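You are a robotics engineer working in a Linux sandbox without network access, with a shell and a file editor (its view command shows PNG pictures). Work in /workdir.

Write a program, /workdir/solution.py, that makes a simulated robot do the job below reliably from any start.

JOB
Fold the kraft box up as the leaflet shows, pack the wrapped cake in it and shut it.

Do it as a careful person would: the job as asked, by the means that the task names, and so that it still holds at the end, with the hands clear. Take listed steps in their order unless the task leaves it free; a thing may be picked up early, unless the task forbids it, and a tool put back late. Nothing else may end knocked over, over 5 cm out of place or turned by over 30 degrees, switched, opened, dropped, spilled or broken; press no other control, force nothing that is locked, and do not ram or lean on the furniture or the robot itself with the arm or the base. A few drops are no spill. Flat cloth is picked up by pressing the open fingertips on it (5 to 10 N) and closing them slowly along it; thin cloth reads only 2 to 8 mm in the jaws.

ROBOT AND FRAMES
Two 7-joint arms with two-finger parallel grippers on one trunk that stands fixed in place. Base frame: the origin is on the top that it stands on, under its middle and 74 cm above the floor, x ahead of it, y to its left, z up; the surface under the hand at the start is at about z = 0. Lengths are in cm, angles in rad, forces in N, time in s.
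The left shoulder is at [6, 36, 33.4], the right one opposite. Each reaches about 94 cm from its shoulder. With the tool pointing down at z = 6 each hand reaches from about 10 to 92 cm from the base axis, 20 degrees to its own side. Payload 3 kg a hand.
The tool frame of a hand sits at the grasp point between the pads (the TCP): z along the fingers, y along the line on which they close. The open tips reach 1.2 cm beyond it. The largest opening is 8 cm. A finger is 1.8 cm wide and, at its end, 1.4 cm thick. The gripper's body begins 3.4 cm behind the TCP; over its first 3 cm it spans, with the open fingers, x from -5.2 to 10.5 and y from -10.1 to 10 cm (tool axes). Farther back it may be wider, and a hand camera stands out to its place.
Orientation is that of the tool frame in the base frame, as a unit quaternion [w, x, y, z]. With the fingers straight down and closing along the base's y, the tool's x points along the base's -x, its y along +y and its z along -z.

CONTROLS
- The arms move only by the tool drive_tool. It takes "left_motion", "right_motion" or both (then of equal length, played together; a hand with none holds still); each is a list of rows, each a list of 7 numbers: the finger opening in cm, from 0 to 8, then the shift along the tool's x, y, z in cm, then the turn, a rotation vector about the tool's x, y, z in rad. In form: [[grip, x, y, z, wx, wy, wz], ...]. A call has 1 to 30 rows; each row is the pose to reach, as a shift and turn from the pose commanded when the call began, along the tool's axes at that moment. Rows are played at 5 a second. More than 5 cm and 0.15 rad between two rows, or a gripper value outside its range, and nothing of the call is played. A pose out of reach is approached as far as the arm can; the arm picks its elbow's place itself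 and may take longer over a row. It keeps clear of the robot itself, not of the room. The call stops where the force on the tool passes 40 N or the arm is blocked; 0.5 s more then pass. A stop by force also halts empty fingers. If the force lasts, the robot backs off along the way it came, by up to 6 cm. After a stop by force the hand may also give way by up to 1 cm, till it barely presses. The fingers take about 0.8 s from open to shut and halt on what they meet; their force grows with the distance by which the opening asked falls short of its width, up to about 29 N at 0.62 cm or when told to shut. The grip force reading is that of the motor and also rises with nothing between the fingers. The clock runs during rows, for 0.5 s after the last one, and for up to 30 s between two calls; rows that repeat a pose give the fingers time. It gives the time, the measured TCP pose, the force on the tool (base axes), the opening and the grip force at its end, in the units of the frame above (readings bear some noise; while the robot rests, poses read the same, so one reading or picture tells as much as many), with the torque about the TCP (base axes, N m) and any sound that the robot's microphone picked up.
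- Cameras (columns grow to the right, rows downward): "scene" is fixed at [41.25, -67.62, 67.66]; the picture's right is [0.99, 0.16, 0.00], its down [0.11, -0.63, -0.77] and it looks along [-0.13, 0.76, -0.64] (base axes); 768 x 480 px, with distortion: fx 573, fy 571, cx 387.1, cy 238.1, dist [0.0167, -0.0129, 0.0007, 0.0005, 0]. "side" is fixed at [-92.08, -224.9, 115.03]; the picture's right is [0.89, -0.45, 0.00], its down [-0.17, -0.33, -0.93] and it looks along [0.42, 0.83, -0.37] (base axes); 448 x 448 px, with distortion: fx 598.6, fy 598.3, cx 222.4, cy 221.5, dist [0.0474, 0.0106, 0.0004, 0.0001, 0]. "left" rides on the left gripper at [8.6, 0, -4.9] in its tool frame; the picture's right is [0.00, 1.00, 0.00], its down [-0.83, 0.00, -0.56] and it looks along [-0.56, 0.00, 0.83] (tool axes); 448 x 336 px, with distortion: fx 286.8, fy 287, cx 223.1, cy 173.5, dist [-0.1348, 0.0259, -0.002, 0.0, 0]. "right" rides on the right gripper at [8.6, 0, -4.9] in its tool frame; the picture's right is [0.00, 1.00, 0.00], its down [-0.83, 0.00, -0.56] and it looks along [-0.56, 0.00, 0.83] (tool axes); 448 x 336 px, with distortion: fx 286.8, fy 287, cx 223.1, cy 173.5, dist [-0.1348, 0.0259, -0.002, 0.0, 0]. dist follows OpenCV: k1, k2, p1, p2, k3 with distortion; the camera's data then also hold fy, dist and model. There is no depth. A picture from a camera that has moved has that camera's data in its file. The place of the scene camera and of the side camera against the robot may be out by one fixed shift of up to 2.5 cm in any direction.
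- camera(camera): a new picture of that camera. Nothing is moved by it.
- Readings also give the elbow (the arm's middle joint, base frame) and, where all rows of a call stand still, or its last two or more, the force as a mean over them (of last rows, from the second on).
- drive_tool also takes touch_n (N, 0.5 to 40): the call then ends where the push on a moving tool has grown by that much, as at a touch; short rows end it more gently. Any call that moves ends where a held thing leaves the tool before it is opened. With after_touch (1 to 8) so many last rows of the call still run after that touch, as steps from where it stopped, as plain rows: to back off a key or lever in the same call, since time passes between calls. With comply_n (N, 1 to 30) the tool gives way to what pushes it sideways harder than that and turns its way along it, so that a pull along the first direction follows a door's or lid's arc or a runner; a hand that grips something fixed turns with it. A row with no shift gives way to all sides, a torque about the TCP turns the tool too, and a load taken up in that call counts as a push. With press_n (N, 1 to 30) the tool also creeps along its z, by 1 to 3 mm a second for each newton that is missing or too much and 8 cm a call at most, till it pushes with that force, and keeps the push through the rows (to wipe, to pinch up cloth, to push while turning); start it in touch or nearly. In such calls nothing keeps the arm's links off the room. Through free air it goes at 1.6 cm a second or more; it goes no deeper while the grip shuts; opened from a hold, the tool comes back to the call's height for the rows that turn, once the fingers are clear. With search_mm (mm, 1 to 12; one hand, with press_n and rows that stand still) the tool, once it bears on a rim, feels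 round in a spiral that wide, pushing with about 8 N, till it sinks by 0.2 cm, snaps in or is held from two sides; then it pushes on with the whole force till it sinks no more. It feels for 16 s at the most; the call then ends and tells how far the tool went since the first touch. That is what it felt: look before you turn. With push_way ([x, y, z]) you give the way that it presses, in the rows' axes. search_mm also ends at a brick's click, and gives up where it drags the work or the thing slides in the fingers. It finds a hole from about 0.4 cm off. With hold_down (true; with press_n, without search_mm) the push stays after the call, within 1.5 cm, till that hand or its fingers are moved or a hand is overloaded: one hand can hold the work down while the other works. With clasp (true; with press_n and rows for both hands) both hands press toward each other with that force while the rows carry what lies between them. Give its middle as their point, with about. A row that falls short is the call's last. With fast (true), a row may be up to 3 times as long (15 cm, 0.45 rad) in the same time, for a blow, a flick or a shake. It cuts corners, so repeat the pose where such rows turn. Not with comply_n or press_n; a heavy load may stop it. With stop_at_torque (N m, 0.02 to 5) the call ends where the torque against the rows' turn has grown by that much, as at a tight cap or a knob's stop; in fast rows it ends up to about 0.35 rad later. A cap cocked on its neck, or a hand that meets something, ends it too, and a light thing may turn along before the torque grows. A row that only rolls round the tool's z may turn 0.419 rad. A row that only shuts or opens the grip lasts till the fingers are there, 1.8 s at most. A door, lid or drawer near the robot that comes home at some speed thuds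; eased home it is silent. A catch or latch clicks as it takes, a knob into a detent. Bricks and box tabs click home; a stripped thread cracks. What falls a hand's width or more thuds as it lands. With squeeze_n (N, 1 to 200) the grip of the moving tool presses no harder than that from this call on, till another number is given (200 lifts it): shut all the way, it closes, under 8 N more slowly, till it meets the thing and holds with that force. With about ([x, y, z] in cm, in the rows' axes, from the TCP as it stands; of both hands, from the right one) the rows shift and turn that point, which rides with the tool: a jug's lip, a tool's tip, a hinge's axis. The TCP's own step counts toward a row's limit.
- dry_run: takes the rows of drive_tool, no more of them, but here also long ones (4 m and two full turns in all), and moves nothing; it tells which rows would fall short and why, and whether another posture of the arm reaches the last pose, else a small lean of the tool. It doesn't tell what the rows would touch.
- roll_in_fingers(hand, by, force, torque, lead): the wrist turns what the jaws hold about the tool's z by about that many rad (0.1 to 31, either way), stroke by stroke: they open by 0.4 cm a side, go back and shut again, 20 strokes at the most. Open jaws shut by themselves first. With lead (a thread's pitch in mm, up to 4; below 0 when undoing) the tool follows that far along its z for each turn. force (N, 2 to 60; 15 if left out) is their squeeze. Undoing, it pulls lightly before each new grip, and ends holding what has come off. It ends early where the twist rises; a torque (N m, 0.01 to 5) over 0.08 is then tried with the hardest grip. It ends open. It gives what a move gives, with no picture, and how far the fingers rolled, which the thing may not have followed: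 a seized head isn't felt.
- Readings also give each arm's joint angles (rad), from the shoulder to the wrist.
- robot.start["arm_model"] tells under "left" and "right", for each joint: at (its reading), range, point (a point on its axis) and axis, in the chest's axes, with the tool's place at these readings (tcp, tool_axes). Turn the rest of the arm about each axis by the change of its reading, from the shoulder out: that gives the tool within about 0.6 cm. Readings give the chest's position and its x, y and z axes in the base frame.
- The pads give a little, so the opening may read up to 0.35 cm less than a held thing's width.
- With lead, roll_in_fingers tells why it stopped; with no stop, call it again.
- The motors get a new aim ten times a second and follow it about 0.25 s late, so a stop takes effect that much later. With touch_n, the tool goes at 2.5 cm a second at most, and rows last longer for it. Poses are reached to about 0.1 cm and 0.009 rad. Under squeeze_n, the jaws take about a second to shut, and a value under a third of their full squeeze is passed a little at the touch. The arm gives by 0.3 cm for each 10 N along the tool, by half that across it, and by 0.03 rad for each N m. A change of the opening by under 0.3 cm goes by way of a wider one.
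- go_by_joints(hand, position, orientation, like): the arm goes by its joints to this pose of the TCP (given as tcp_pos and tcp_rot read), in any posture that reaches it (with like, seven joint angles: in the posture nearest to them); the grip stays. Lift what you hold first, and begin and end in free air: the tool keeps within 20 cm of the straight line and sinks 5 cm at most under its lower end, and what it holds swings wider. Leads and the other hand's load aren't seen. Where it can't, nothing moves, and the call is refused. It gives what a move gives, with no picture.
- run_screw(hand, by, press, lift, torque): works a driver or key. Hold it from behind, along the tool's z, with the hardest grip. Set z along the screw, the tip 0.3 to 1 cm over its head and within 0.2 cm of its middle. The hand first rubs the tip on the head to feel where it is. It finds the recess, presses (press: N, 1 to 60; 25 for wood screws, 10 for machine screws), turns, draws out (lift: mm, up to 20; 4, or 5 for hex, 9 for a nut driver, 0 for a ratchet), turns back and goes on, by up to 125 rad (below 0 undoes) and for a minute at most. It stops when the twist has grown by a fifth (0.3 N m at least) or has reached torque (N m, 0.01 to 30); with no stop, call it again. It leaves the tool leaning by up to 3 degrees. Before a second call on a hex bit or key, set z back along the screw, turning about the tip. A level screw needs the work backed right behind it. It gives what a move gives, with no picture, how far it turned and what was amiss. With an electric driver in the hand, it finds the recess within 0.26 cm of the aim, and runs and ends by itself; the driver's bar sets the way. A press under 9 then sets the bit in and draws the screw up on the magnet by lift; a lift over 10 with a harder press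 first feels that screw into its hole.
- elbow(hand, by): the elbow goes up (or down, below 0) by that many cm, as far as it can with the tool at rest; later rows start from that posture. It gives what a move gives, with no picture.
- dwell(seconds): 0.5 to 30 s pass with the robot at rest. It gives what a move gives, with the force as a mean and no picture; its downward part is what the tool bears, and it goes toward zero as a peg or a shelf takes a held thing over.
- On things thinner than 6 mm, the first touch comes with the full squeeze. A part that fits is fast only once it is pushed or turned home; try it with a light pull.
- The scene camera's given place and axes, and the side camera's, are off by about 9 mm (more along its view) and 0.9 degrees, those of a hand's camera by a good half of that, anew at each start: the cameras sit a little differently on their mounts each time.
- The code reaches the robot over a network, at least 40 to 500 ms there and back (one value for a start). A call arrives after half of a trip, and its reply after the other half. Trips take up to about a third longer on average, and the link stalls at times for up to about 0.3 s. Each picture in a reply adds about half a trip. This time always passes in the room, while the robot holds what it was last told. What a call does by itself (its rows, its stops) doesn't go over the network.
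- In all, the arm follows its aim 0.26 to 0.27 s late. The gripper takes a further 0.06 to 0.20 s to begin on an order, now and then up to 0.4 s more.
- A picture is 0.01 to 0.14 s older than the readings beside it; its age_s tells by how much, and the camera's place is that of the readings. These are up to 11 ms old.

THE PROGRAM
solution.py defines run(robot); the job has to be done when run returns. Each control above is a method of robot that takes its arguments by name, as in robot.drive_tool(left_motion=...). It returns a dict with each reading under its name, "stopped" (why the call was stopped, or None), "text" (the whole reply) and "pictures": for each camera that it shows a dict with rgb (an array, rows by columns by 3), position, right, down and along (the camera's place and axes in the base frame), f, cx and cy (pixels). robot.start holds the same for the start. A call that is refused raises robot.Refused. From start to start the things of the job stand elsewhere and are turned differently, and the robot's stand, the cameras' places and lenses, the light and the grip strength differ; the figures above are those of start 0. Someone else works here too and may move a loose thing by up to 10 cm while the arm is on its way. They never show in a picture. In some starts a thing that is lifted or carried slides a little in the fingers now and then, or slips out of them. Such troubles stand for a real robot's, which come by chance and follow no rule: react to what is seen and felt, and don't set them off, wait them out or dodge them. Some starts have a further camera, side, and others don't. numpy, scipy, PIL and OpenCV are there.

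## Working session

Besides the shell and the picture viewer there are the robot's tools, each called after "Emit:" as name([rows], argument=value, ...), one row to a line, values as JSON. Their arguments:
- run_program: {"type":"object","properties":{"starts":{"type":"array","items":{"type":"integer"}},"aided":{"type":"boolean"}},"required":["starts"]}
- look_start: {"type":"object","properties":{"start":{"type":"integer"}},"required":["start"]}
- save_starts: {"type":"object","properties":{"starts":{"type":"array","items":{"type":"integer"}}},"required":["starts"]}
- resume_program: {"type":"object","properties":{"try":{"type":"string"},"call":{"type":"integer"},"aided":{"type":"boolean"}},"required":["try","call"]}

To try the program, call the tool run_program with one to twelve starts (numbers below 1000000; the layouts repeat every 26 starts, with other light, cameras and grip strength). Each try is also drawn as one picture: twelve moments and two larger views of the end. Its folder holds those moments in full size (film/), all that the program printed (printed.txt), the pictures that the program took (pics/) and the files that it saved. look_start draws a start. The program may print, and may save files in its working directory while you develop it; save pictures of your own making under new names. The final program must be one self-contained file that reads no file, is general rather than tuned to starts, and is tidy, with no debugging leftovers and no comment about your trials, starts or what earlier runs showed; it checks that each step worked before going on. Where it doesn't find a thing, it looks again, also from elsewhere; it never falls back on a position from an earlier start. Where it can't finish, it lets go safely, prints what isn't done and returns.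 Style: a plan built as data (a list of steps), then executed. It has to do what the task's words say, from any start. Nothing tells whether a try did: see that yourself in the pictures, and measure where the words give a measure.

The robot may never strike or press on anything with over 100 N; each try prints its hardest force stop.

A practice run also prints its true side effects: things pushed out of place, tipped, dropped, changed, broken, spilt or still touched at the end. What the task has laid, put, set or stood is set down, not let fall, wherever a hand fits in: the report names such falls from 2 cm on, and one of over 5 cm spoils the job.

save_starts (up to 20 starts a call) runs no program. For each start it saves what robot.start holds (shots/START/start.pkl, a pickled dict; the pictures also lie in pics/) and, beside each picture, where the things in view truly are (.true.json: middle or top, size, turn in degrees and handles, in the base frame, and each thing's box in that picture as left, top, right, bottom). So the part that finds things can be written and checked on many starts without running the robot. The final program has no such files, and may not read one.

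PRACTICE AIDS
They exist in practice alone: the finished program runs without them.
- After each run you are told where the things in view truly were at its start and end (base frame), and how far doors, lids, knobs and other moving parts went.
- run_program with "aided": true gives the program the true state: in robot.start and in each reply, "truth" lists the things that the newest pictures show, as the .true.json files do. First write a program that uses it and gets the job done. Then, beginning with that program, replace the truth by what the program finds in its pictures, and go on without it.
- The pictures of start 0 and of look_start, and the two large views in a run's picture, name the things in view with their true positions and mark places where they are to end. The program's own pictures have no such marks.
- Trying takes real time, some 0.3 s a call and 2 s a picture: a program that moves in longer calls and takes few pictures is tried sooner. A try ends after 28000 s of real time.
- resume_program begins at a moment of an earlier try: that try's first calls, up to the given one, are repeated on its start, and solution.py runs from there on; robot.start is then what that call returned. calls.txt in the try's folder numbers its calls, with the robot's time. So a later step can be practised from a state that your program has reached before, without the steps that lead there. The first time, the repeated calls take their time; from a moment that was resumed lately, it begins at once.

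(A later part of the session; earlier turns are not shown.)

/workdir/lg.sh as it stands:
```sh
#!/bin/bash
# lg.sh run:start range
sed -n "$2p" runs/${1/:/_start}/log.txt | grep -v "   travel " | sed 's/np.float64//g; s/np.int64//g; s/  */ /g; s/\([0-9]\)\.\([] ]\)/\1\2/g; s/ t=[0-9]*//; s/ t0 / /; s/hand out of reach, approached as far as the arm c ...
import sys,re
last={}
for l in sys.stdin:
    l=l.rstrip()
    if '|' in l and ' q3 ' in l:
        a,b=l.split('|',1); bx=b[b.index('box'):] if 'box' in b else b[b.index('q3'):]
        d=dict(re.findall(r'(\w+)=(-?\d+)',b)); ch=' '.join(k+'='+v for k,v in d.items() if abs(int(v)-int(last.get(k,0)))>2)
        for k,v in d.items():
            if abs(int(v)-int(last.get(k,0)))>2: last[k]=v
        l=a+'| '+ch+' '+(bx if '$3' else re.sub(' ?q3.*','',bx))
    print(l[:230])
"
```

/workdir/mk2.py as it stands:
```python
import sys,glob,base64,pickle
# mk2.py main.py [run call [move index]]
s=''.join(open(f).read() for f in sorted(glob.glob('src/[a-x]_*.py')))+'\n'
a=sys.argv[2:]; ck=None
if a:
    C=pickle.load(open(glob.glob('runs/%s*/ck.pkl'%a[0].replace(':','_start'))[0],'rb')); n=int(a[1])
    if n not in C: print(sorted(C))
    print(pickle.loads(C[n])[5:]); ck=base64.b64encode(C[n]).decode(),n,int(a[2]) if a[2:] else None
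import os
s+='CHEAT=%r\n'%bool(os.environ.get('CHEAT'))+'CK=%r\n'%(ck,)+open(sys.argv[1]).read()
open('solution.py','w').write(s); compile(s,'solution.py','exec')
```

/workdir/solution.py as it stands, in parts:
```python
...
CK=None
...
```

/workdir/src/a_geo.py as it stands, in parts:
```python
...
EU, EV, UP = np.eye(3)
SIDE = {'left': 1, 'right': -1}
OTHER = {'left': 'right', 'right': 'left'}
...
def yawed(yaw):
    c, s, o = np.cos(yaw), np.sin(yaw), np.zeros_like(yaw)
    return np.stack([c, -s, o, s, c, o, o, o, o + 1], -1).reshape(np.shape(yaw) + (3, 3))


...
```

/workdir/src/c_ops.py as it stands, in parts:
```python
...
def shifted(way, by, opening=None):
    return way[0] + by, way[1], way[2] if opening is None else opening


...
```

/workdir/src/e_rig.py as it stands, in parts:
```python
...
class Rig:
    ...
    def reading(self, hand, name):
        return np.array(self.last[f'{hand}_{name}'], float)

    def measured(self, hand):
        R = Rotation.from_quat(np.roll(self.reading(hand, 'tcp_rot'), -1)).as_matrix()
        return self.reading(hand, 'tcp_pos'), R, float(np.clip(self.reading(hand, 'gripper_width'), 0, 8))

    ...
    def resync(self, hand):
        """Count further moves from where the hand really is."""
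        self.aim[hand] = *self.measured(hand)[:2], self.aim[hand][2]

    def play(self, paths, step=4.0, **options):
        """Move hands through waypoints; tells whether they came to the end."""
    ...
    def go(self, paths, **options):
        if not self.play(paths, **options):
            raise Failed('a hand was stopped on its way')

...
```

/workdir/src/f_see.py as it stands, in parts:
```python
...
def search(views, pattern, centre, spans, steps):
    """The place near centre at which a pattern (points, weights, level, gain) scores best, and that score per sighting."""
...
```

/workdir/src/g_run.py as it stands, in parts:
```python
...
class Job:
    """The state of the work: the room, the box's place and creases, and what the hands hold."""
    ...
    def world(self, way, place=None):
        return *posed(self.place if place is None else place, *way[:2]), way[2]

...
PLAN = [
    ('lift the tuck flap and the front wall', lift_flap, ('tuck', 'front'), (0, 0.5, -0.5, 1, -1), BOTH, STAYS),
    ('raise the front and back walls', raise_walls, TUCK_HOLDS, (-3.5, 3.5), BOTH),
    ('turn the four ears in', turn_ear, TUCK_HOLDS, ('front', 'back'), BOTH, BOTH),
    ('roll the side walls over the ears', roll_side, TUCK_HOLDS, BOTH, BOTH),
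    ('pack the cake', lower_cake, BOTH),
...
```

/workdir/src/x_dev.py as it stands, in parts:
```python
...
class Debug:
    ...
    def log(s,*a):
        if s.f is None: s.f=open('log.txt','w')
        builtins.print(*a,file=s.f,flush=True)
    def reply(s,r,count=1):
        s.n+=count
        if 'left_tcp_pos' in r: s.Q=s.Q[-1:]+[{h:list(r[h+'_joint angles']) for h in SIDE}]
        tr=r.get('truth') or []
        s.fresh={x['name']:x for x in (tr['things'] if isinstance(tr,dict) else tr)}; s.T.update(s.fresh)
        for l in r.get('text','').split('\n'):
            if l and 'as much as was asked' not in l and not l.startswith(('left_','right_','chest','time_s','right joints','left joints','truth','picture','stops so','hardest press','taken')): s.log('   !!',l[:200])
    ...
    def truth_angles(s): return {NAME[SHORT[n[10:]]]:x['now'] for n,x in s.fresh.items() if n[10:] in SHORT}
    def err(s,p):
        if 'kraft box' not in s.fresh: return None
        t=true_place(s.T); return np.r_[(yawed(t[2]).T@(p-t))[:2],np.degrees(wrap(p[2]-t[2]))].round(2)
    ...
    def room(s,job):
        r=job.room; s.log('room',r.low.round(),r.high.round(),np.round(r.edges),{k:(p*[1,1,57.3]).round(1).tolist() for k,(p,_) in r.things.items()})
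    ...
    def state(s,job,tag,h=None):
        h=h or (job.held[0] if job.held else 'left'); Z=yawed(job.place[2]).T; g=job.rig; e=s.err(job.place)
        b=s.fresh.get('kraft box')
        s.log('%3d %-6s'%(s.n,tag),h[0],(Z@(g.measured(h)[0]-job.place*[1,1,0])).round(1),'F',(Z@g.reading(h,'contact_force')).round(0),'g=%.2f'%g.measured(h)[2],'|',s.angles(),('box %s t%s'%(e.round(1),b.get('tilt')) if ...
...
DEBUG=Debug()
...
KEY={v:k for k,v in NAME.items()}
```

```bash
cd /workdir; for d in runs/067_*; do echo "## $d"; grep -E "squeezed|pushed|click|heard" $d/log.txt | python3 -c "
import sys,re
for l in sys.stdin:
    if '|' in l:
        a,b=l.split('|',1); d=dict(re.findall(r'(\w+)=(-?\d+)',b))
        s='r' if re.search(r'\[ *(\d)',a) else 'l'
        print(re.sub(' +',' ',a),' '.join(k+'='+d.get(k,'0') for k in (s+'o',s+'t',s+'i',s+'fe',s+'be','F','B')), re.search(r'box \[.*?\] t\S+',b)[0] if 'box' in b else '')
    else: print('    ',l.strip()[:100])
"; done | head -150
```

```text
## runs/067_start29
368 squeezed r [ 8.3 -0.1 4.7] F [ 0. 1. -0.] g=0.65  ro=90 rt=72 ri=108 rfe=90 rbe=90 F=84 B=84 box [ 0.1  0.2 -0.3] t0
370 pushed r [ 8.3 -0.1 4. ] F [ 0. -1. 2.] g=0.73  ro=90 rt=84 ri=95 rfe=90 rbe=90 F=84 B=86 box [ 0.1 -0.  -0.3] t0
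372 squeezed r [ 8.3 -0.1 4.6] F [ 1. -1. -0.] g=0.64  ro=90 rt=84 ri=97 rfe=90 rbe=90 F=84 B=88 box [0.1 0.  0.7] t1
     !! heard: click, click
374 pushed r [ 8.3 -0. 4. ] F [0. 0. 0.] g=0.76  ro=90 rt=88 ri=91 rfe=90 rbe=90 F=84 B=88 box [ 0.  -0.3 -0.3] t0
375 click r [ 8.3 -0. 4.1] F [1. 1. 0.] g=0.76  ro=90 rt=88 ri=91 rfe=90 rbe=90 F=84 B=88 box [ 0.  -0.3 -0.3] t0
432 squeezed l [-8.2 -0.1 4.7] F [-1. 0. -0.] g=0.61  lo=90 lt=70 li=110 lfe=90 lbe=90 F=85 B=87 box [-0.2 -0.1 -0.8] t1
     !! heard: click, click
434 pushed l [-8.2 -0. 4. ] F [-1. -1. 2.] g=0.68  lo=90 lt=89 li=91 lfe=90 lbe=90 F=85 B=87 box [-0.1 -0.2 -0.8] t1
435 click l [-8.2 -0.1 4.2] F [-1. -1. -1.] g=0.68  lo=90 lt=89 li=91 lfe=90 lbe=90 F=85 B=87 box [-0.2 -0.1 -0.8] t1
## runs/067_start33
## runs/067_start34
362 squeezed r [ 8.3 -0. 4.6] F [-1. 1. 0.] g=0.58  ro=90 rt=66 ri=114 rfe=90 rbe=90 F=83 B=85 box [ 0.1  0.  -0.2] t0
364 pushed r [8.3 0. 4.1] F [-0. 1. 2.] g=0.77  ro=90 rt=70 ri=109 rfe=90 rbe=90 F=84 B=85 box [ 0.1 -0.2 -0.2] t0
366 squeezed r [ 8.3 -0.1 4.5] F [-2. 1. 0.] g=0.60  ro=90 rt=69 ri=111 rfe=90 rbe=90 F=84 B=85 box [-0.  -0.1 -0.2] t1
368 pushed r [8.3 0. 4.1] F [-1. -1. 3.] g=0.80  ro=90 rt=80 ri=100 rfe=90 rbe=90 F=84 B=85 box [ 0.1 -0.2 -0.2] t0
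370 squeezed r [ 8.4 -0.1 4.6] F [-1. -1. -1.] g=0.60  ro=90 rt=78 ri=102 rfe=90 rbe=90 F=84 B=85 box [-0.1 -0.  -0.2] t1
     !! heard: click, click
372 pushed r [8.3 0. 4. ] F [ 1. -5. 20.] g=0.74  ro=90 rt=88 ri=92 rfe=90 rbe=90 F=84 B=85 box [-0.  -0.3 -0.2] t0
373 click r [8.3 0. 4. ] F [-1. -4. 15.] g=0.74  ro=90 rt=88 ri=92 rfe=90 rbe=90 F=84 B=85 box [-0.  -0.3 -0.2] t0
432 squeezed l [-8.3 0.1 4.7] F [ 0. -0. -0.] g=0.63  ro=0 rt=87 ri=92 rfe=0 rbe=0 F=85 B=85 box [ 0.  -0.2  0.1] t0
     !! heard: click, click
434 pushed l [-8.3 0.1 4. ] F [-0. -0. 2.] g=0.66  lo=90 lt=89 li=91 lfe=90 lbe=90 F=85 B=85 box [-0.1 -0.2  0.1] t0
435 click l [-8.4 0. 4.1] F [ 1. -1. -0.] g=0.66  ro=90 rt=0 ri=92 rfe=0 rbe=0 F=85 B=85 box [ 0.  -0.2  0.1] t1
## runs/067_start37
## runs/067_start39
334 squeezed r [ 8.3 -0. 4.6] F [-2. 0. -0.] g=0.66  ro=90 rt=68 ri=112 rfe=90 rbe=90 F=83 B=84 box [ 0.  -0.2 -0.4] t0
336 pushed r [8.3 0.1 4.1] F [-1. 0. 2.] g=0.71  ro=90 rt=72 ri=108 rfe=90 rbe=90 F=83 B=85 box [ 0.1 -0.2 -0.4] t0
338 squeezed r [ 8.3 -0.1 4.7] F [ 0. 1. -1.] g=0.64  ro=90 rt=71 ri=109 rfe=90 rbe=90 F=83 B=86 box [ 0.1  0.  -0.4] t2
340 pushed r [8.2 0.1 4. ] F [ 2. -5. 15.] g=0.75  ro=90 rt=81 ri=98 rfe=90 rbe=90 F=84 B=86 box [ 0.1 -0.5 -0.4] t0
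342 squeezed r [8.3 0. 4. ] F [-2. 3. 4.] g=0.61  ro=90 rt=86 ri=95 rfe=90 rbe=90 F=84 B=86 box [ 0.1 -0.4 -0.4] t0
     !! heard: click, click
344 pushed r [8.3 0.1 4. ] F [ 0. -0. 2.] g=0.75  ro=90 rt=88 ri=91 rfe=90 rbe=90 F=84 B=86 box [ 0.1 -0.5 -0.4] t0
345 click r [8.2 0.1 4.2] F [-0. 0. 0.] g=0.75  ro=90 rt=88 ri=91 rfe=90 rbe=90 F=84 B=86 box [ 0.1 -0.5 -0.4] t0
400 squeezed l [-8.4 0.1 4.6] F [1. 0. 1.] g=0.63  ro=0 rt=88 ri=92 rfe=0 rbe=0 F=85 B=87 box [-0.  -0.3  0.5] t0
402 pushed l [-8.4 0.1 4.1] F [1. 0. 1.] g=0.75  ro=90 rt=0 ri=92 rfe=0 rbe=0 F=85 B=87 box [ 0.1 -0.3  0.5] t0
404 squeezed l [-8.3 -0.1 4.7] F [-0. -1. -1.] g=0.59  lo=90 lt=73 li=107 lfe=90 lbe=90 F=85 B=87 box [-0.1 -0.1  0.5] t1
406 pushed l [-8.4 0. 4.1] F [ 1. -0. 2.] g=0.78  ro=90 rt=0 ri=92 rfe=0 rbe=0 F=85 B=87 box [ 0.  -0.4  0.5] t0
408 squeezed l [-8.3 -0. 4.5] F [-1. -2. -2.] g=0.63  lo=90 lt=73 li=107 lfe=90 lbe=90 F=85 B=88 box [-0.  -0.3  0.5] t0
410 pushed l [-8.4 -0. 4.1] F [ 4. -3. 27.] g=0.82  ro=90 rt=0 ri=92 rfe=0 rbe=0 F=85 B=88 box [-0.  -0.4  0.5] t0
     FAILED the tabs did not click
449 squeezed l [-8.3 0. 4.6] F [-0. -1. -1.] g=0.66  lo=90 lt=73 li=107 lfe=90 lbe=90 F=85 B=88 box [-0.1  0.1  0.4] t1
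451 pushed l [-8.3 0. 4.1] F [ 1. -0. 2.] g=0.75  ro=90 rt=0 ri=92 rfe=0 rbe=0 F=85 B=88 box [-0.  -0.   0.4] t1
453 squeezed l [-8.4 -0.1 4.6] F [ 0. -1. -1.] g=0.61  ro=90 rt=0 ri=92 rfe=0 rbe=0 F=85 B=88 box [-0.   0.1  0.4] t1
     !! heard: click, click
455 pushed l [-8.4 -0. 4. ] F [-1. -1. 2.] g=0.68  lo=90 lt=91 li=90 lfe=90 lbe=90 F=85 B=88 box [-0.  -0.   0.4] t1
456 click l [-8.3 -0.1 4. ] F [-0. -1. -2.] g=0.71  lo=90 lt=91 li=90 lfe=90 lbe=90 F=85 B=88 box [-0.1  0.1  0.4] t1
## runs/067_start41
## runs/067_start44
374 squeezed l [-8.3 0.2 4.6] F [ 1. -1. 0.] g=0.59  ro=0 rt=0 ri=0 rfe=80 rbe=75 F=83 B=84 box [-0.1  0.1 -0.4] t0
376 pushed l [-8.3 0.1 4.1] F [ 1. -1. 3.] g=0.81  ro=0 rt=0 ri=0 rfe=80 rbe=75 F=84 B=84 box [-0.   0.  -0.4] t0
378 squeezed l [-8.4 -0. 4.5] F [ 0. 1. -1.] g=0.61  ro=0 rt=0 ri=0 rfe=80 rbe=75 F=84 B=84 box [ 0.1  0.2 -0.4] t1
380 pushed l [-8.4 -0. 4.1] F [-0. -2. 4.] g=0.67  lo=90 lt=82 li=99 lfe=90 lbe=90 F=84 B=85 box [ 0.1 -0.   0.6] t0
382 squeezed l [-8.3 -0.1 4.5] F [-1. -0. -1.] g=0.62  lo=90 lt=78 li=102 lfe=90 lbe=90 F=84 B=86 box [-0.   0.  -0.4] t0
     !! heard: click, click
384 pushed l [-8.3 0. 4. ] F [-0. 0. 2.] g=0.68  lo=90 lt=88 li=92 lfe=90 lbe=90 F=84 B=86 box [-0.1 -0.2 -0.4] t0
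385 click l [-8.3 -0. 4.2] F [-0. -1. -2.] g=0.68  lo=90 lt=88 li=92 lfe=90 lbe=90 F=84 B=86 box [-0.1 -0.2 -0.4] t1
447 squeezed r [ 8.5 -0.1 4.8] F [0. 0. 0.] g=0.63  ro=90 rt=74 ri=106 rfe=90 rbe=90 F=84 B=85 box [-0.1  0.1 -0.6] t0
     !! heard: click, click
449 pushed r [ 8.5 -0. 4. ] F [ 0. -0. 2.] g=0.69  ro=90 rt=89 ri=91 rfe=90 rbe=90 F=84 B=85 box [-0.1 -0.  -0.6] t0
450 click r [ 8.5 -0.1 4.2] F [-1. 1. 0.] g=0.69  ro=90 rt=89 ri=91 rfe=90 rbe=90 F=84 B=85 box [-0.1  0.1 -0.6] t0
## runs/067_start54
379 squeezed r [ 8.5 -0. 4.6] F [-0. 0. -0.] g=0.58  ro=90 rt=72 ri=108 rfe=90 rbe=90 F=83 B=83 box [-0.1  0.1  0. ] t0
381 pushed r [8.4 0. 4.1] F [-0. 1. 1.] g=0.70  ro=90 rt=74 ri=106 rfe=90 rbe=90 F=84 B=83 box [ 0. -0.  0.] t0
383 squeezed r [ 8.4 -0.1 4.6] F [ 1. -1. -1.] g=0.61  ro=90 rt=73 ri=107 rfe=90 rbe=90 F=84 B=84 box [-0.   0.2  0. ] t1
385 pushed r [8.5 0. 4.1] F [-2. 1. 1.] g=0.76  ro=90 rt=74 ri=105 rfe=90 rbe=90 F=84 B=84 box [-0.1  0.1  0. ] t0
387 squeezed r [ 8.4 -0.1 4.6] F [-1. -0. 0.] g=0.61  ro=90 rt=74 ri=106 rfe=90 rbe=90 F=84 B=84 box [ 0. -0.  0.] t0
389 pushed r [8.4 0.1 4.1] F [-1. -2. 4.] g=0.74  ro=90 rt=74 ri=105 rfe=90 rbe=90 F=84 B=85 box [-0.  -0.2  0. ] t0
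     FAILED the tabs did not click
449 squeezed r [8.4 0. 4.7] F [-2. -1. -1.] g=0.59  ro=90 rt=60 ri=119 rfe=90 rbe=90 F=83 B=83 box [-0.   0.3 -0.7] t0
451 pushed r [8.4 0.1 4.2] F [-0. -0. 1.] g=0.78  ro=90 rt=62 ri=116 rfe=90 rbe=90 F=83 B=83 box [-0.   0.3 -0.7] t0
453 squeezed r [ 8.4 -0.1 4.6] F [-2. -0. 0.] g=0.58  ro=90 rt=63 ri=117 rfe=90 rbe=90 F=83 B=83 box [ 0.   0.4 -0.7] t0
455 pushed r [8.4 0.1 4.2] F [-0. -1. 1.] g=0.66  ro=90 rt=68 ri=112 rfe=90 rbe=90 F=83 B=84 box [-0.   0.2 -0.7] t0
457 squeezed r [ 8.4 -0.1 4.5] F [-0. 0. 0.] g=0.60  ro=90 rt=68 ri=112 rfe=90 rbe=90 F=83 B=84 box [ 0.   0.3 -0.7] t1
459 pushed r [ 8.3 -0. 4.1] F [ 0. -1. 4.] g=0.74  ro=90 rt=76 ri=103 rfe=90 rbe=90 F=84 B=84 box [-0.   0.2 -0.7] t0
     FAILED the tabs did not click
547 squeezed l [-8.4 0. 4.6] F [2. 1. 1.] g=0.62  ro=0 rt=0 ri=0 rfe=81 rbe=80 F=82 B=82 box [-0.   0.5  0.4] t0
549 pushed l [-8.3 0. 4.2] F [-1. 0. 3.] g=0.59  lo=90 lt=58 li=122 lfe=90 lbe=90 F=83 B=83 box [-0.1  0.2  0.4] t0
551 squeezed l [-8.4 0. 4.6] F [ 1. -1. -2.] g=0.55  ro=0 rt=0 ri=0 rfe=81 rbe=81 F=83 B=83 box [0.  0.3 0.4] t0
553 pushed l [-8.3 0.1 4.2] F [-0. -0. 2.] g=0.80  lo=90 lt=61 li=117 lfe=90 lbe=90 F=83 B=84 box [0.  0.2 0.4] t0
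555 squeezed l [-8.4 -0.1 4.5] F [ 1. 1. -0.] g=0.61  ro=0 rt=0 ri=0 rfe=81 rbe=81 F=83 B=84 box [0.1 0.3 0.4] t0
557 pushed l [-8.4 -0.1 4.2] F [1. 1. 2.] g=0.67  ro=0 rt=0 ri=0 rfe=81 rbe=81 F=83 B=84 box [0.  0.2 0.4] t0
     FAILED the tabs did not click
## runs/067_start57
397 squeezed l [-8.3 -0. 4.6] F [-0. 0. 0.] g=0.65  lo=90 lt=74 li=107 lfe=90 lbe=90 F=84 B=85 box [-0.  -0.8 -0. ] t0
     !! heard: click, click
399 pushed l [-8.3 -0. 4. ] F [0. 0. 3.] g=0.70  ro=0 rt=0 ri=0 rfe=81 rbe=75 F=84 B=85 box [-0.  -0.8 -0. ] t0
400 click l [-8.3 -0.1 4.1] F [ 0. -0. -0.] g=0.70  ro=0 rt=0 ri=0 rfe=81 rbe=75 F=84 B=85 box [-0.  -0.8 -0. ] t0
451 squeezed r [ 8.3 -0. 4.6] F [ 0. 0. -0.] g=0.62  ro=90 rt=72 ri=108 rfe=90 rbe=90 F=84 B=84 box [ 0.  -0.2 -0.4] t0
453 pushed r [ 8.3 -0.1 4.1] F [-0. 0. 2.] g=0.72  ro=90 rt=74 ri=105 rfe=90 rbe=90 F=84 B=84 box [ 0.  -0.2 -0.4] t0
455 squeezed r [ 8.4 -0.1 4.6] F [-1. -2. -1.] g=0.61  ro=90 rt=69 ri=112 rfe=90 rbe=90 F=84 B=85 box [ 0.  -0.2 -0.4] t1
     !! heard: click, click
457 pushed r [ 8.4 -0. 4. ] F [-0. 1. 0.] g=0.65  ro=90 rt=90 ri=91 rfe=90 rbe=90 F=84 B=85 box [ 0.1 -0.3  0.6] t0
458 click r [ 8.3 -0. 4. ] F [ 0. -0. -1.] g=0.65  ro=90 rt=90 ri=91 rfe=90 rbe=90 F=84 B=85 box [ 0.1 -0.3  0.6] t0
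## runs/067_start61
350 squeezed r [8.3 0.2 4.7] F [-1. 1. 1.] g=0.17  ro=1 rt=0 ri=0 rfe=79 rbe=89 F=88 B=87 box [0.3 0.1 0.5] t1
352 pushed r [8.3 0.2 3.1] F [ 0. -0. 1.] g=0.74  ro=2 rt=0 ri=0 rfe=78 rbe=85 F=88 B=86 box [0.4 0.1 0.5] t1
354 squeezed r [ 8.3 -0.1 4.7] F [-1. -1. -1.] g=0.18  ro=1 rt=0 ri=0 rfe=78 rbe=90 F=88 B=80 box [ 0.1  0.4 -0.5] t5
356 pushed r [ 8.4 -0.1 3.2] F [ 0. -0. -0.] g=0.72  ro=1 rt=0 ri=0 rfe=78 rbe=84 F=88 B=83 box [0.3 0.5 0.5] t1
358 squeezed r [ 8.3 -0. 4.6] F [-1. -3. -1.] g=0.17  ro=1 rt=0 ri=0 rfe=78 rbe=91 F=88 B=78 box [-0.1  0.6 -0.5] t5
360 pushed r [ 8.4 -0.1 3.2] F [-1. -0. -1.] g=0.71  ro=1 rt=0 ri=0 rfe=78 rbe=84 F=88 B=82 box [0.3 0.6 0.5] t1
     FAILED the tabs did not click
411 squeezed l [-8.5 0.2 4.5] F [ 1. -1. 1.] g=0.61  ro=0 rt=0 ri=0 rfe=78 rbe=75 F=83 B=84 box [0.2 0.  0.2] t0
413 pushed l [-8.4 0.2 4.1] F [ 0. -0. 3.] g=0.70  ro=0 rt=0 ri=0 rfe=78 rbe=75 F=84 B=84 box [ 0.1 -0.   0.2] t0
415 squeezed l [-8.4 -0.1 4.5] F [-0. 1. 0.] g=0.63  lo=90 lt=79 li=101 lfe=90 lbe=90 F=84 B=84 box [-0.   0.3  0.2] t1
417 pushed l [-8.4 -0.1 4. ] F [ 0. -1. 4.] g=0.71  ro=0 rt=0 ri=0 rfe=78 rbe=75 F=84 B=84 box [0.  0.  0.2] t0
419 squeezed l [-8.4 -0.1 4.5] F [-0. 0. -0.] g=0.61  lo=90 lt=83 li=97 lfe=90 lbe=90 F=84 B=86 box [0.  0.  0.2] t1
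     !! heard: click, click
421 pushed l [-8.4 0. 4. ] F [ 1. -6. 24.] g=0.81  ro=0 rt=0 ri=0 rfe=78 rbe=75 F=84 B=86 box [ 0.  -0.2  0.2] t0
422 click l [-8.4 0. 4. ] F [ 2. -4. 21.] g=0.81  ro=0 rt=0 ri=0 rfe=78 rbe=75 F=84 B=86 box [ 0.  -0.2  0.2] t0
478 squeezed r [ 8.3 -0. 4.8] F [-1. 1. -0.] g=0.64  ro=90 rt=72 ri=109 rfe=90 rbe=90 F=84 B=84 box [ 0.1  0.  -0.3] t0
     !! heard: click, click
480 pushed r [8.3 0.1 4. ] F [-0. -0. 2.] g=0.66  ro=90 rt=89 ri=91 rfe=90 rbe=90 F=84 B=84 box [ 0.1  0.  -0.3] t0
481 click r [8.3 0. 4.2] F [ 0. 0. -0.] g=0.67  ro=90 rt=89 ri=91 rfe=90 rbe=90 F=84 B=84 box [ 0.   0.1 -0.3] t0
## runs/067_start64
340 squeezed r [ 8.4 -0.1 4.6] F [-2. 1. 0.] g=0.62  ro=90 rt=71 ri=109 rfe=90 rbe=90 F=84 B=85 box [ 0.1 -0.5  0.2] t0
342 pushed r [ 8.3 -0. 4.1] F [-2. 1. 2.] g=0.67  ro=90 rt=80 ri=100 rfe=90 rbe=90 F=84 B=86 box [ 0.1 -0.6  0.2] t0
344 squeezed r [ 8.4 -0. 4.6] F [-1. -1. -1.] g=0.62  ro=90 rt=78 ri=102 rfe=90 rbe=90 F=84 B=87 box [-0.  -0.6  0.2] t1
     !! heard: click, click
346 pushed r [8.3 0. 4. ] F [-0. -3. 17.] g=0.79  ro=90 rt=88 ri=92 rfe=90 rbe=90 F=84 B=87 box [ 0.  -0.8  0.2] t0
347 click r [8.3 0. 4. ] F [-0. -5. 13.] g=0.79  ro=90 rt=88 ri=92 rfe=90 rbe=90 F=84 B=87 box [ 0.  -0.8  0.2] t0
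407 squeezed l [-8.3 0. 4.6] F [-1. 0. 0.] g=0.63  lo=90 lt=73 li=107 lfe=90 lbe=90 F=85 B=88 box [-0.1 -0.3 -0.2] t0
     !! heard: click, click
409 pushed l [-8.4 0.1 4. ] F [ 1. -1. 2.] g=0.67  ro=90 rt=0 ri=92 rfe=0 rbe=0 F=85 B=88 box [ 0.  -0.3 -0.2] t0
410 click l [-8.4 0. 4.1] F [-0. -0. -1.] g=0.67  lo=90 lt=89 li=91 lfe=90 lbe=90 F=85 B=88 box [ 0.  -0.3 -0.2] t0
## runs/067_start72
356 squeezed l [-8.3 -0.1 4.7] F [ 1. 0. -0.] g=0.65  ro=0 rt=0 ri=0 rfe=81 rbe=78 F=84 B=84 box [-0.  -0.   0.4] t0
358 pushed l [-8.3 0. 4. ] F [ 1. -0. 3.] g=0.70  ro=0 rt=0 ri=0 rfe=81 rbe=78 F=84 B=84 box [ 0.  -0.1  0.4] t0
360 squeezed l [-8.3 -0.1 4.6] F [-0. -1. -1.] g=0.63  lo=90 lt=78 li=102 lfe=90 lbe=90 F=84 B=85 box [-0.  -0.   0.4] t1
     !! heard: click, click
362 pushed l [-8.3 0. 4. ] F [ 0. -6. 20.] g=0.79  ro=0 rt=0 ri=0 rfe=81 rbe=78 F=84 B=86 box [-0.  -0.3  0.4] t0
363 click l [-8.3 0. 4. ] F [ 1. -4. 19.] g=0.79  ro=0 rt=0 ri=0 rfe=81 rbe=78 F=84 B=86 box [-0.  -0.3  0.4] t0
428 squeezed r [8.3 0. 4.7] F [ 0. -1. -1.] g=0.64  ro=90 rt=72 ri=108 rfe=90 rbe=90 F=85 B=86 box [ 0.1 -0.2 -0.2] t0
     !! heard: click, click
430 pushed r [8.3 0.2 4. ] F [ 0. -1. 1.] g=0.72  ro=90 rt=89 ri=91 rfe=90 rbe=90 F=85 B=86 box [ 0.1 -0.2 -0.2] t0
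431 click r [8.3 0. 4.2] F [ 0. 1. -0.] g=0.72  ro=90 rt=89 ri=91 rfe=90 rbe=90 F=85 B=86 box [ 0.1 -0.2 -0.2] t0
```

```bash
cd /workdir; cat > t_x0.py <<'E'
import base64,os,traceback,time
def run(robot):
    DEBUG.reply(robot.start,0); job=Job(robot)
    try:
        d,cams,clicks,job.rig.aim,room,first,mid=pickle.loads(base64.b64decode(CK[0])); DEBUG.n=CK[1]; job.__dict__.update(d); job.rig.clicks=clicks or 0
        for h in SIDE: job.cameras[h].__dict__.update(cams[h])
        job.room.__dict__.update(room); DEBUG.state(job,'resume')
        j=dict(PLAN[first][1](job.state,*mid[0]),choice=mid[0])
        exp(job,j,mid[1],mid[2])
    except Exception: DEBUG.log('CRASH',traceback.format_exc())
E
cat > t_x1.py <<'E'
def exp(job,j,h,k):
    rig=job.rig; o=OTHER[h]; way=job.world(j['moves'][k][1]['work'][0]); V=yawed(job.place[2])@EV
    def st(t):
        T=DEBUG.truth_angles(); Z=yawed(job.place[2]).T
        DEBUG.log('%-10s'%t,'z %.2f'%rig.measured(h)[0][2],'g %.2f'%rig.measured(h)[2],'gf %.0f'%rig.reading(h,'grip_force'),'F',(Z@rig.reading(h,'contact_force')).round(0),'H',(Z@rig.reading(o,'contact_force')).round(0),
          ' '.join('%s=%.1f'%(KEY[n],T[n]) for n in T if n in('front','back') or n[0] in('top','inner','outer') and T[n]>20),DEBUG.err(job.place),'clicks',rig.clicks)
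    body(job,rig,h,o,way,V,st)
E
cat > t_x2.py <<'E'
def body(job,rig,h,o,way,V,st):
    rig.go({h:[shifted(way,0.2*UP,0.1)]*4},squeeze_n=200); st('squeezed')
    rig.go({h:[shifted(way,0.2*UP)]*6}); st('eased')
    rig.play({h:[shifted(way,-1.3*UP)]},step=0.15,touch_n=6); st('touch')
    rig.resync(h); rig.play({h:[rig.aim[h]]*8},press_n=12); st('press12')
    for i in range(3):
        rig.go({o:[shifted(rig.aim[o],-0.2*V)]*2}); st('fwd')
        if rig.clicks: return
    rig.resync(h); rig.play({h:[rig.aim[h]]*8},press_n=20); st('press20')
E
cat t_x0.py t_x1.py t_x2.py > t_x.py; python3 mk2.py t_x.py 067:54 378
```

```text
(3, (((1, 25, -1), 1, 1), 'right', 20))
```

Emit:
resume_program(try="067_start54", call=378, aided=true)

```text
start 54: the program ran to its end; ended at 747 s after 8 calls; force stops 0; side effects: kraft front is still touched; picture: runs/068_start54/film.png
truly, at the start (base frame, cm): kraft box middle [11.3, -17.8, 0.1], turned 115.0 degrees; wrapped cake middle [11.5, 18.1, 2.7], turned 95.0 degrees; kraft box inside top [10.9, -18.0, 0.2], turned 115.0 degrees; kraft box left inner wall middle [19.5, -35.9, 0.1], turned to 0.0 degrees (shut 90.0, open 0.0); kraft box left wall top middle [17.9, -32.4, 0.1], turned to 0.0 degrees (shut 90.0, open 0.0); kraft box left front ear middle [24.5, -24.0, 0.1], turned to -0.0 degrees (shut 90.0, open 0.0); kraft box left outer wall middle [16.3, -28.9, 0.1], turned to -0.0 degrees (shut 90.0, open 0.0)
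truly, at the end (base frame, cm): kraft box middle [21.3, -12.3, 0.2], turned 116.0 degrees; wrapped cake middle [11.5, 18.1, 2.7], turned 95.0 degrees; kraft box inside top [21.0, -12.4, 0.3], turned 116.0 degrees; kraft box front wall middle [30.0, -8.1, 0.1], turned to 0.9 degrees (shut 90.0, open 0.0); kraft box left front ear middle [34.7, -18.1, 0.1], turned to 0.0 degrees (shut 90.0, open 0.0); kraft box right front ear middle [25.1, 1.9, 0.1], turned to 0.0 degrees (shut 90.0, open 0.0); kraft box left outer wall middle [26.6, -23.3, 0.2], turned to 0.0 degrees (shut 90.0, open 0.0); kraft box right outer wall middle [16.0, -1.3, 0.2], turned to 0.0 degrees (shut 90.0, open 0.0); kraft box left wall top middle [28.3, -26.7, 0.2], turned to -0.7 degrees (shut 90.0, open 0.0); kraft box right wall top middle [14.4, 2.2, 0.2], turned to -0.0 degrees (shut 90.0, open 0.0); kraft box back wall middle [12.6, -16.5, 0.3], turned to -1.3 degrees (shut 90.0, open 0.0); kraft box left inner wall middle [29.9, -30.1, 0.2], turned to 0.7 degrees (shut 90.0, open 0.0); kraft box right back ear middle [7.9, -6.4, 0.3], turned to 0.0 degrees (shut 90.0, open 0.0); kraft box right inner wall middle [12.7, 5.6, 0.2], turned to -0.0 degrees (shut 90.0, open 0.0); cake tray middle [11.5, 18.1, 0.6], turned 95.0 degrees; kraft box lid middle [3.9, -20.6, 0.2], turned to -0.0 degrees (shut 90.0, open 0.0)
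truly, parts that move: kraft box left inner wall turns from 90 (shut) to 0 (open) degrees: 0 at the start, 0 to 0.8 on the way, 0.7 at the end; kraft box left wall top turns from 90 (shut) to 0 (open) degrees: 0 at the start, -0.7 to 0 on the way, -0.7 at the end; kraft box left front ear turns from 90 (shut) to 0 (open) degrees: -0 at the start, -0 to -0 on the way, 0 at the end; kraft box left outer wall turns from 90 (shut) to 0 (open) degrees: -0 at the start, -0.1 to 0.1 on the way, 0 at the end; kraft box right inner wall turns from 90 (shut) to 0 (open) degrees: 0 at the start, 0 to 0 on the way, -0 at the end; kraft box right wall top turns from 90 (shut) to 0 (open) degrees: 0 at the start, 0 to 0 on the way, -0 at the end; kraft box right outer wall turns from 90 (shut) to 0 (open) degrees: 0 at the start, 0 to 0 on the way, 0 at the end; kraft box right front ear turns from 90 (shut) to 0 (open) degrees: -0 at the start, -0 to -0 on the way, 0 at the end
```

```bash
cd /workdir; ./lg.sh 067:54 330,420 | cut -c1-170
```

```text
438 go l [-0.4 19.1 16.3] F [-1 -1 0] g=0.14 | B=79 F=84 lbe=73 lw=-7 L=-64 rbe=78 rfe=82 ri=64 rw=-9 ro=48 rt=41 T=57 box [ 0.2 0.6 -0.7] t3
440 travel r [23.7 0.1 7.8] F [-0 0 -0] g=6.95 |  box [ 0.2 0.6 -0.7] t3
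441 go r [19.1 -0.1 8.2] F [0 0 0] g=6.95 |  box [ 0.2 0.6 -0.7] t3
442 go r [15.6 -0 9.1] F [-0 0 -0] g=6.95 | lfe=80 box [ 0.2 0.6 -0.7] t3
443 go r [12.7 0 8.7] F [ 1 -1 0] g=6.95 |  box [ 0.2 0.6 -0.7] t3
444 go r [ 9.2 -0 8.4] F [ 0 1 -0] g=5.66 | L=-60 rbe=86 rfe=86 ro=72 T=54 box [ 0.2 0.4 -0.7]
445 go r [7.7 0.1 7.5] F [-0 0 -0] g=5.25 | B=82 ro=79 box [ 0.3 0.4 -0.7]
446 go r [7.1 0.1 6.2] F [-2 0 7] g=4.54 | rbe=95 rfe=89 ri=106 ro=89 rt=14 box [ 0.2 0.4 -0.7]
447 go r [7.5 0 4.8] F [-1 1 -0] g=2.81 | rbe=89 ri=95 rt=57 box [ 0.1 0.4 -0.7]
448 go r [7.9 0.1 4.4] F [-0 -0 1] g=1.62 | ri=108 rt=62 box [ 0 0.3 -0.7]
449 squeezed r [8.4 0 4.7] F [-2 -1 -1] g=0.59 | L=-63 ri=119 box [-0 0.3 -0.7]
 ?? arms 8.3 2/18 | l body 15.9 #15 at [20 13 23] q [ 1.22 -0.25 -0.37 2.89 0.38 0.4 0.1 ] | r body 8.4 #21 at [ 22 -19 25] q [ 0.82 0.18 -0 2.93 0.12 0.02 -0.45]
451 pushed r [8.4 0.1 4.2] F [-0 -0 1] g=0.78 | ri=116 box [-0 0.3 -0.7]
453 squeezed r [ 8.4 -0.1 4.6] F [-2 -0 0] g=0.58 |  box [ 0 0.4 -0.7]
 ?? arms 8.3 2/18 | l body 15.9 #15 at [20 13 23] q [ 1.22 -0.25 -0.37 2.89 0.38 0.4 0.1 ] | r body 8.4 #21 at [ 22 -19 25] q [ 0.83 0.18 -0.02 2.93 0.11 0.02 -0.44]
455 pushed r [8.4 0.1 4.2] F [-0 -1 1] g=0.66 | ri=112 rt=68 box [-0 0.2 -0.7]
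457 squeezed r [ 8.4 -0.1 4.5] F [-0 0 0] g=0.60 |  box [ 0 0.3 -0.7] t1
 ?? arms 8.2 2/18 | l body 15.9 #15 at [21 13 23] q [ 1.21 -0.25 -0.37 2.88 0.37 0.41 0.1 ] | r body 8.4 #21 at [ 22 -19 25] q [ 0.83 0.18 -0.01 2.93 0.11 0.02 -0.44]
459 pushed r [ 8.3 -0 4.1] F [ 0 -1 4] g=0.74 | ri=103 rt=76 box [-0 0.2 -0.7]
FAILED the tabs did not click
 fits find *5.68/0.89 4.35/0.75 4.87/0.76 5.64/0.89 5.17/0.80 sd 0.18 err [-0.08 -0 0.02] lw+7 rw+9 ri-9 rt-9
CK 467 roll_side {'front': 83, 'tuck': 57, ('front ear', 1): 81, ('front ear', -1): 81, 'back': 63, 'lid': -75, ('back ear', 1): 81, ('back ear', -1): 81, ('outer', 1): 5
== left ((0, 0, 1), -1, -1) spare 1.3 [(('right', ('tuck', 0, 0, 1)), array([ 23., -21., 626]))]
 tray 0.73 [11.8 18.5 96.3]
 cake 0.89 [-0.01 0.01 0.69]
 fits glance *7.37/0.81 sd 0.56 err [-0.2 0.07 -0.1 ] lw+7 rw+9 ri-9 rt-9
476 take1 r [ 0.1 24.5 7.4] F [ 0 -0 -0] g=0.16 | B=61 L=-72 rbe=78 rfe=82 ri=68 ro=49 rt=38 T=76 box [-0.1 -0.6 -0.1] t4
481 take3 r [-0.1 20.6 12.2] F [ 0 0 -1] g=0.15 | B=74 T=65 box [ 0 1.3 -0.1]
 mend 2.1 bow 0.3 [-0.46 -0.01 0.45 0 -0.08 -0.01 0.06]
484 slid r [ 0 20.6 12.2] F [-1 1 -0] g=0.15 | B=85 L=-84 rbe=84 box [ 0.1 -0.1 0 ]
484 slid r [ 0 20.6 12.2] F [-1 1 -0] g=0.15 |  box [ 0.1 -0.1 0 ]
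 fits find *3.86/0.87 sd 0.20 err [-0.17 -0.14 -0.37] lw+7 rw+9 ri-8 rt-9
 room here -6.7
== left ((0, 0, 1), -1, -1) spare 1.3 [(('right', ('tuck', 0, 0, 1)), array([ 25., -20., 626]))]
490 slid r [ 0.1 20.6 12.2] F [-1 0 1] g=0.15 | B=77 L=-75 rbe=78 box [ 0 1.1 -0.4]
490 slid r [ 0.1 20.6 12.2] F [-1 0 1] g=0.15 |  box [ 0 1.1 -0.4]
 fits find *4.03/0.89 sd 0.21 err [-0.13 -0.13 -0.94] lw+7 rw+9 ri-8 rt-9
 room here -312.7
== left ((0, 0, 1), -1, -1) spare 1.1 [(('right', ('tuck', 0, 0, 1)), array([ 25., -20., 625]))]
496 slid r [ 0 20.5 12.2] F [-0 -0 -0] g=0.14 |  box [0.1 1.2 0.1]
496 slid r [ 0 20.5 12.2] F [-0 -0 -0] g=0.14 |  box [0.1 1.2 0.1]
 fits find *3.73/0.84 sd 0.22 err [-0.03 -0.06 -0.3 ] lw+7 rw+9 ri-8 rt-9
 room here -1.9
== left ((0, 0, 1), -1, -1) spare 0.9 [(('right', ('tuck', 0, 0, 1)), array([ 24., -16., 625]))]
502 slid r [ 0.1 20.7 12.4] F [ 1 -1 -0] g=0.14 | L=-72 box [-0.1 1 -0.3]
502 slid r [ 0.1 20.7 12.4] F [ 1 -1 -0] g=0.14 |  box [-0.1 1 -0.3]
 fits find *6.30/0.84 sd 0.18 err [-0.02 -0.1 -0.19] lw+7 rw+9 ri-8 rt-9
 room here -7.0
== left ((0, 0, 1), -1, -1) spare 1.2 [(('right', ('tuck', 0, 0, 1)), array([ 25., -22., 625]))]
508 slid r [ 0.1 20.7 12.3] F [ 0 0 -0] g=0.15 | B=74 box [-0.1 1.2 -0.2]
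508 slid r [ 0.1 20.7 12.3] F [ 0 0 -0] g=0.15 |  box [-0.1 1.2 -0.2]
 fits find *5.70/0.85 sd 0.19 err [-0.13 -0.04 -0.09] lw+7 rw+9 ri-8 rt-8
 room here -12.3
== left ((0, 0, 1), -1, -1) spare 0.8 [(('right', ('tuck', 0, 0, 1)), array([ 26., -22., 625]))]
514 slid r [-0 20.6 12.2] F [ 1 0 -0] g=0.16 |  box [-0.1 1.5 -0.1]
514 slid r [-0 20.6 12.2] F [ 1 0 -0] g=0.16 |  box [-0.1 1.5 -0.1]
 fits find *3.84/0.88 sd 0.21 err [-0.06 -0.08 -0.3 ] lw+7 rw+9 lbe+8 ri-9 rt-10
 room here -12.0
== left ((0, 0, 1), -1, -1) spare 0.8 [(('right', ('tuck', 0, 0, 1)), array([ 24., -15., 625]))]
520 slid r [-0.1 20.6 12.2] F [1 1 0] g=0.16 |  box [ 0.1 1.4 -0.3]
520 slid r [-0.1 20.6 12.2] F [1 1 0] g=0.16 |  box [ 0.1 1.4 -0.3]
 fits find *6.29/0.84 sd 0.18 err [-0.05 -0.05 0.37] lw+7 rw+9 ri-8 F-9 rt-9
 room here -0.2
524 go r [ 3 19.4 17.7] F [ 0 1 -1] g=0.17 | B=80 L=-64 T=56 box [-0.3 0.2 -0.6] t10
526 travel l [-23.6 0 12 ] F [-0 -1 0] g=7.93 |  box [-0.3 0.3 -0.6] t10
529 settle l [-21.7 0 7.6] F [ 1 -1 0] g=7.93 | L=-60 box [-0.3 0.3 -0.6] t10
530 go l [-18.2 -0.1 4.6] F [-1 -0 -1] g=7.93 |  box [-0.3 0.3 -0.6] t10
531 go l [-16.5 -0.1 9.7] F [-1 1 -0] g=7.93 | li=7 lo=27 lt=8 box [-0.2 0.6 -0.6] t1
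532 go l [-14 -0.1 11.8] F [ 0 -0 -0] g=7.93 | lo=40 box [-0.2 0.5 -0.6] t1
533 go l [-11.6 -0.1 13.5] F [-1 0 -0] g=6.96 | lbe=81 lo=55 box [-0.3 0.5 -0.6] t1
534 go l [-8.6 0 14.1] F [-1 -1 -0] g=5.97 | F=81 lbe=86 lfe=86 lo=73 box [-0.3 0.5 -0.6]
535 go l [-5.8 0.1 13.3] F [-1 0 0] g=5.03 | lbe=90 lfe=90 lo=90 box [-0.3 0.5 -0.6]
```

```bash
cd /workdir; grep -n "^CK" runs/067_start34/log.txt | tail -8 | cut -c1-40; ./lg.sh 067:34 335,415 | cut -c1-190
```

```text
349:CK 440 lower_cake {'front': 88, 'tuc
372:CK 464 fold_wing {'front': 86, 'tuck
399:CK 502 fold_wing {'front': 89, 'tuck
411:CK 517 fold_wing {'front': 90, 'tuck
420:CK 526 fold_wing {'front': 90, 'tuck
430:CK 537 fold_wing {'front': 92, 'tuck
440:CK 548 fold_wing {'front': 90, 'tuck
449:CK 557 fold_wing {'front': 91, 'tuck
427 go l [-9 0.1 8.5] F [-0 0 0] g=5.64 | B=85 F=84 lbe=90 lfe=90 li=8 lw=-11 lo=90 lt=36 L=-69 ri=92 rw=-9 rt=88 T=59 box [-0.2 -0.2 -0.9]
428 go l [-7.5 0.1 7.6] F [-0 0 1] g=5.23 | li=11 lt=74 box [-0.2 -0.2 -0.9]
429 go l [-7.1 0.1 6 ] F [ 0 -1 1] g=4.45 | li=26 lt=92 box [ 0 -0.2 0.1]
430 go l [-7.4 0.1 4.8] F [-1 -1 1] g=2.60 | li=58 box [-0.1 -0.2 0.1]
431 go l [-7.9 0.1 4.6] F [-0 -1 3] g=1.61 | li=73 box [-0.1 -0.2 0.1]
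432 squeezed l [-8.3 0.1 4.7] F [ 0 -0 -0] g=0.63 | li=107 lt=73 box [ 0 -0.2 0.1]
 !! heard: click, click
 ?? arms 9.0 18/10 | l body 8.1 #22 at [19 16 25] q [ 0.61 0.2 0.02 2.92 -0.17 0.02 0.17] | r body 23.3 #22 at [35 -3 39] q [ 0.4 0.13 0.28 2.4 0.33 0.71 -0.5 ]
434 pushed l [-8.3 0.1 4 ] F [-0 -0 2] g=0.66 | li=91 lt=89 ro=90 box [-0.1 -0.2 0.1]
435 click l [-8.4 0 4.1] F [ 1 -1 -0] g=0.66 |  box [ 0 -0.2 0.1] t1
436 go l [-8.4 -0.1 13.4] F [ 1 -1 0] g=2.95 |  box [-0.1 -0.2 0.1]
437 go r [ 0.2 21.1 12.2] F [-0 -0 1] g=0.14 | L=-85 T=70 box [ 0.1 -0.1 0.1] t2
 fits find *6.10/0.80 4.38/0.59 4.01/0.60 4.41/0.60 5.13/0.59 5.87/0.69 6.09/0.79 4.37/0.59 4.00/0.58 4.40/0.58 5.14/0.59 5.86/0.68 sd 0.20 err [-0.08 -0.08 0.18] rw+9 lw+11
CK 440 lower_cake {'front': 88, 'tuck': 51, ('front ear', 1): 90, ('front ear', -1): 90, 'back': 85, 'lid': -85, ('back ear', -1): 90, ('back ear', 1): 90, ('outer', 1): 90, ('top', 1): 90, 
== left (-1,) spare 3.0 [(('right', ('tuck', 0, 0, 1)), array([ 26., 9., 233]))]
 fits find *4.51/0.82 sd 0.15 err [-0.11 -0.55 0.09] rw+9 lw+11
 room here 2.9
 tray 0.75 [ 8.7 68.4 62.7]
 cake 0.86 [-0.07 -0.02 -0.52]
 cake 0.79 [-0.01 -0.14 -0.42]
452 cake l [-37.4 -49.7 4.6] F [ 1 0 -0] g=5.59 |  box [-0.1 -0.6 0.1]
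455 travel l [-0 0.1 13.9] F [ 1 -0 -3] g=5.59 | L=-89 rfe=90 box [-0.1 -0.6 0.1]
 ?? arms 36.6 23/30 | l body 7.9 #22 at [14 11 25] q [ 0.92 0.19 0.02 2.89 0.02 0.06 -1.29] | r body 16.9 #28 at [-12 -28 60] q [-0.42 -0.89 -0.01 2.75 -0 1.28 -0.43]
458 set down l [0 0.1 4.4] F [-0 1 -0] g=6.59 |  box [-0.1 -0.6 0.1]
459 go l [ 0.1 0 15.2] F [1 0 0] g=6.59 |  box [-0.1 -0.6 0.1]
 fits find *6.65/0.81 sd 0.20 err [-0.05 0.09 -0.27] lw+11
 tray 0.00 [ -8.8 51.6 -44.3]
 cake 0.76 [ 0.07 -0.05 0.08]
CK 464 fold_wing {'front': 86, 'tuck': 57, ('front ear', 1): 90, ('front ear', -1): 90, 'back': 84, 'lid': -88, ('back ear', -1): 90, ('back ear', 1): 90, ('outer', 1): 90, ('top', 1): 90, (
== left ((1, 25, 1), -1, -1) spare 1.6 [(('right', ('front', 0, 0, -1)), array([ 26., 9., 243])), (('right', ('tuck', 1, 25, 1)), array([ 26., 9., 243]))]
 fits glance *7.89/0.83 sd 0.33 err [-0.04 -0.01 -0.04]
471 take1 r [ 0.1 -6.4 5.2] F [ 0 -1 0] g=0.20 | rbe=90 box [-0.1 -0.2 -0 ]
474 take3 r [ 0 -6.1 5.2] F [3 1 4] g=0.19 | F=89 box [ 0 -0.1 -0 ]
475 slid r [-0.1 -6.1 5.2] F [-1 -1 3] g=0.19 |  box [ 0.1 -0.1 0.7]
 fits find *4.95/0.88 sd 0.29 err [-0.04 0 0.17] lw+11 rw+8
 fits glance *3.97/0.76 sd 0.69 err [-0.16 -0 0.07] rw+9 lw+11
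485 take1 r [ 4.4 21.8 10.9] F [0 1 0] g=0.17 | T=67 box [-0.2 -0.7 -0.9]
488 take3 r [ 4.3 20.7 12.6] F [ 1 0 -0] g=0.17 | L=-83 box [-0.1 -0.1 -0.9]
488 slid r [ 4.3 20.7 12.6] F [ 1 0 -0] g=0.17 |  box [-0.1 -0.1 -0.9]
 fits find *4.37/0.88 sd 0.16 err [-0.03 -0.27 -0.5 ] rw+8 lw+11
 room here 1.6
 mend 2.9 bow 0.4 [ 0.47 0.04 -0.47 -0.01 0.07 0.08 -0.02]
 fits glance *7.23/0.75 sd 0.63 err [ 0.01 -0.4 -0.77] lw+11 rw+9
495 enter l [-18.2 10.6 11.6] F [ 0 -0 -0] g=0.00 |  box [ 0 -0.4 -0.8]
496 go l [-5 10.7 9.9] F [-0 1 0] g=0.00 | lw=159 box [-0.1 -0.4 -0.8]
497 wait l [-5 10.7 10 ] F [ 0 -1 0] g=0.00 |  box [-0.1 -0.4 -0.8]
498 go l [-11.7 10.1 19.1] F [ 0 0 -1] g=0.00 | lw=92 box [-0.1 -0.4 -0.8]
 fits find *4.22/0.93 3.98/0.84 4.01/0.84 sd 0.23 err [ 0.02 -0.11 -0.55] rw+8 lbe-7
CK 502 fold_wing {'front': 89, 'tuck': 54, ('front ear', 1): 90, ('front ear', -1): 90, 'back': 85, 'lid': -87, ('back ear', -1): 90, ('back ear', 1): 90, ('outer', 1): 90, ('top', 1): 90, (
== right ((-1, 25, 1), 1, -1) spare 1.6 [(('right', ('tuck', 1, 25, 1)), array([ 26., 9., 242])), (('right', ('front', 0, 0, -1)), array([ 26., 17., 222])), (('left', ('tuck', -1, 25, 1)), a
 fits find *4.23/0.92 sd 0.21 err [-0.03 -0.09 -0.65] rw+8
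 fits glance *7.79/0.90 sd 0.30 err [ 0.01 -0.24 -0.31] L-6
 !! stopped in row 2 (right hand): the force on the tool passed its limit at 40 N (the readings are from after the stop); the commanded pose is now the measured one
 ?? arms 19.9 30/19 | l body 16.8 #28 at [-12 28 60] q [-0.43 -0.89 0 2.75 -0 1.28 -0.44] | r body 6.2 #22 at [11 6 27] q [ 1.25 0.39 0.03 2.38 0.01 0.38 -2.97]
FAILED a hand was stopped on its way
 fits find *7.65/0.86 sd 0.25 err [-0.02 0.14 -0.47] rw+8
CK 517 fold_wing {'front': 90, 'tuck': 55, ('front ear', 1): 90, ('front ear', -1): 90, 'back': 85, 'lid': -87, ('back ear', -1): 90, ('back ear', 1): 90, ('outer', 1): 90, ('top', 1): 90, (
== right ((-1, 25, 1), 1, -1) spare 1.6 [(('right', ('front', 0, 0, 1)), array([ 26., 9., 313])), (('left', ('tuck', -1, 25, 1)), array([ 26., 9., 313]))]
 fits glance *7.03/0.96 sd 0.31 err [-0.15 -0.06 -0.62]
 !! stopped in row 2 (right hand): the force on the tool passed its limit at 40 N (the readings are from after the stop); the commanded pose is now the measured one
```

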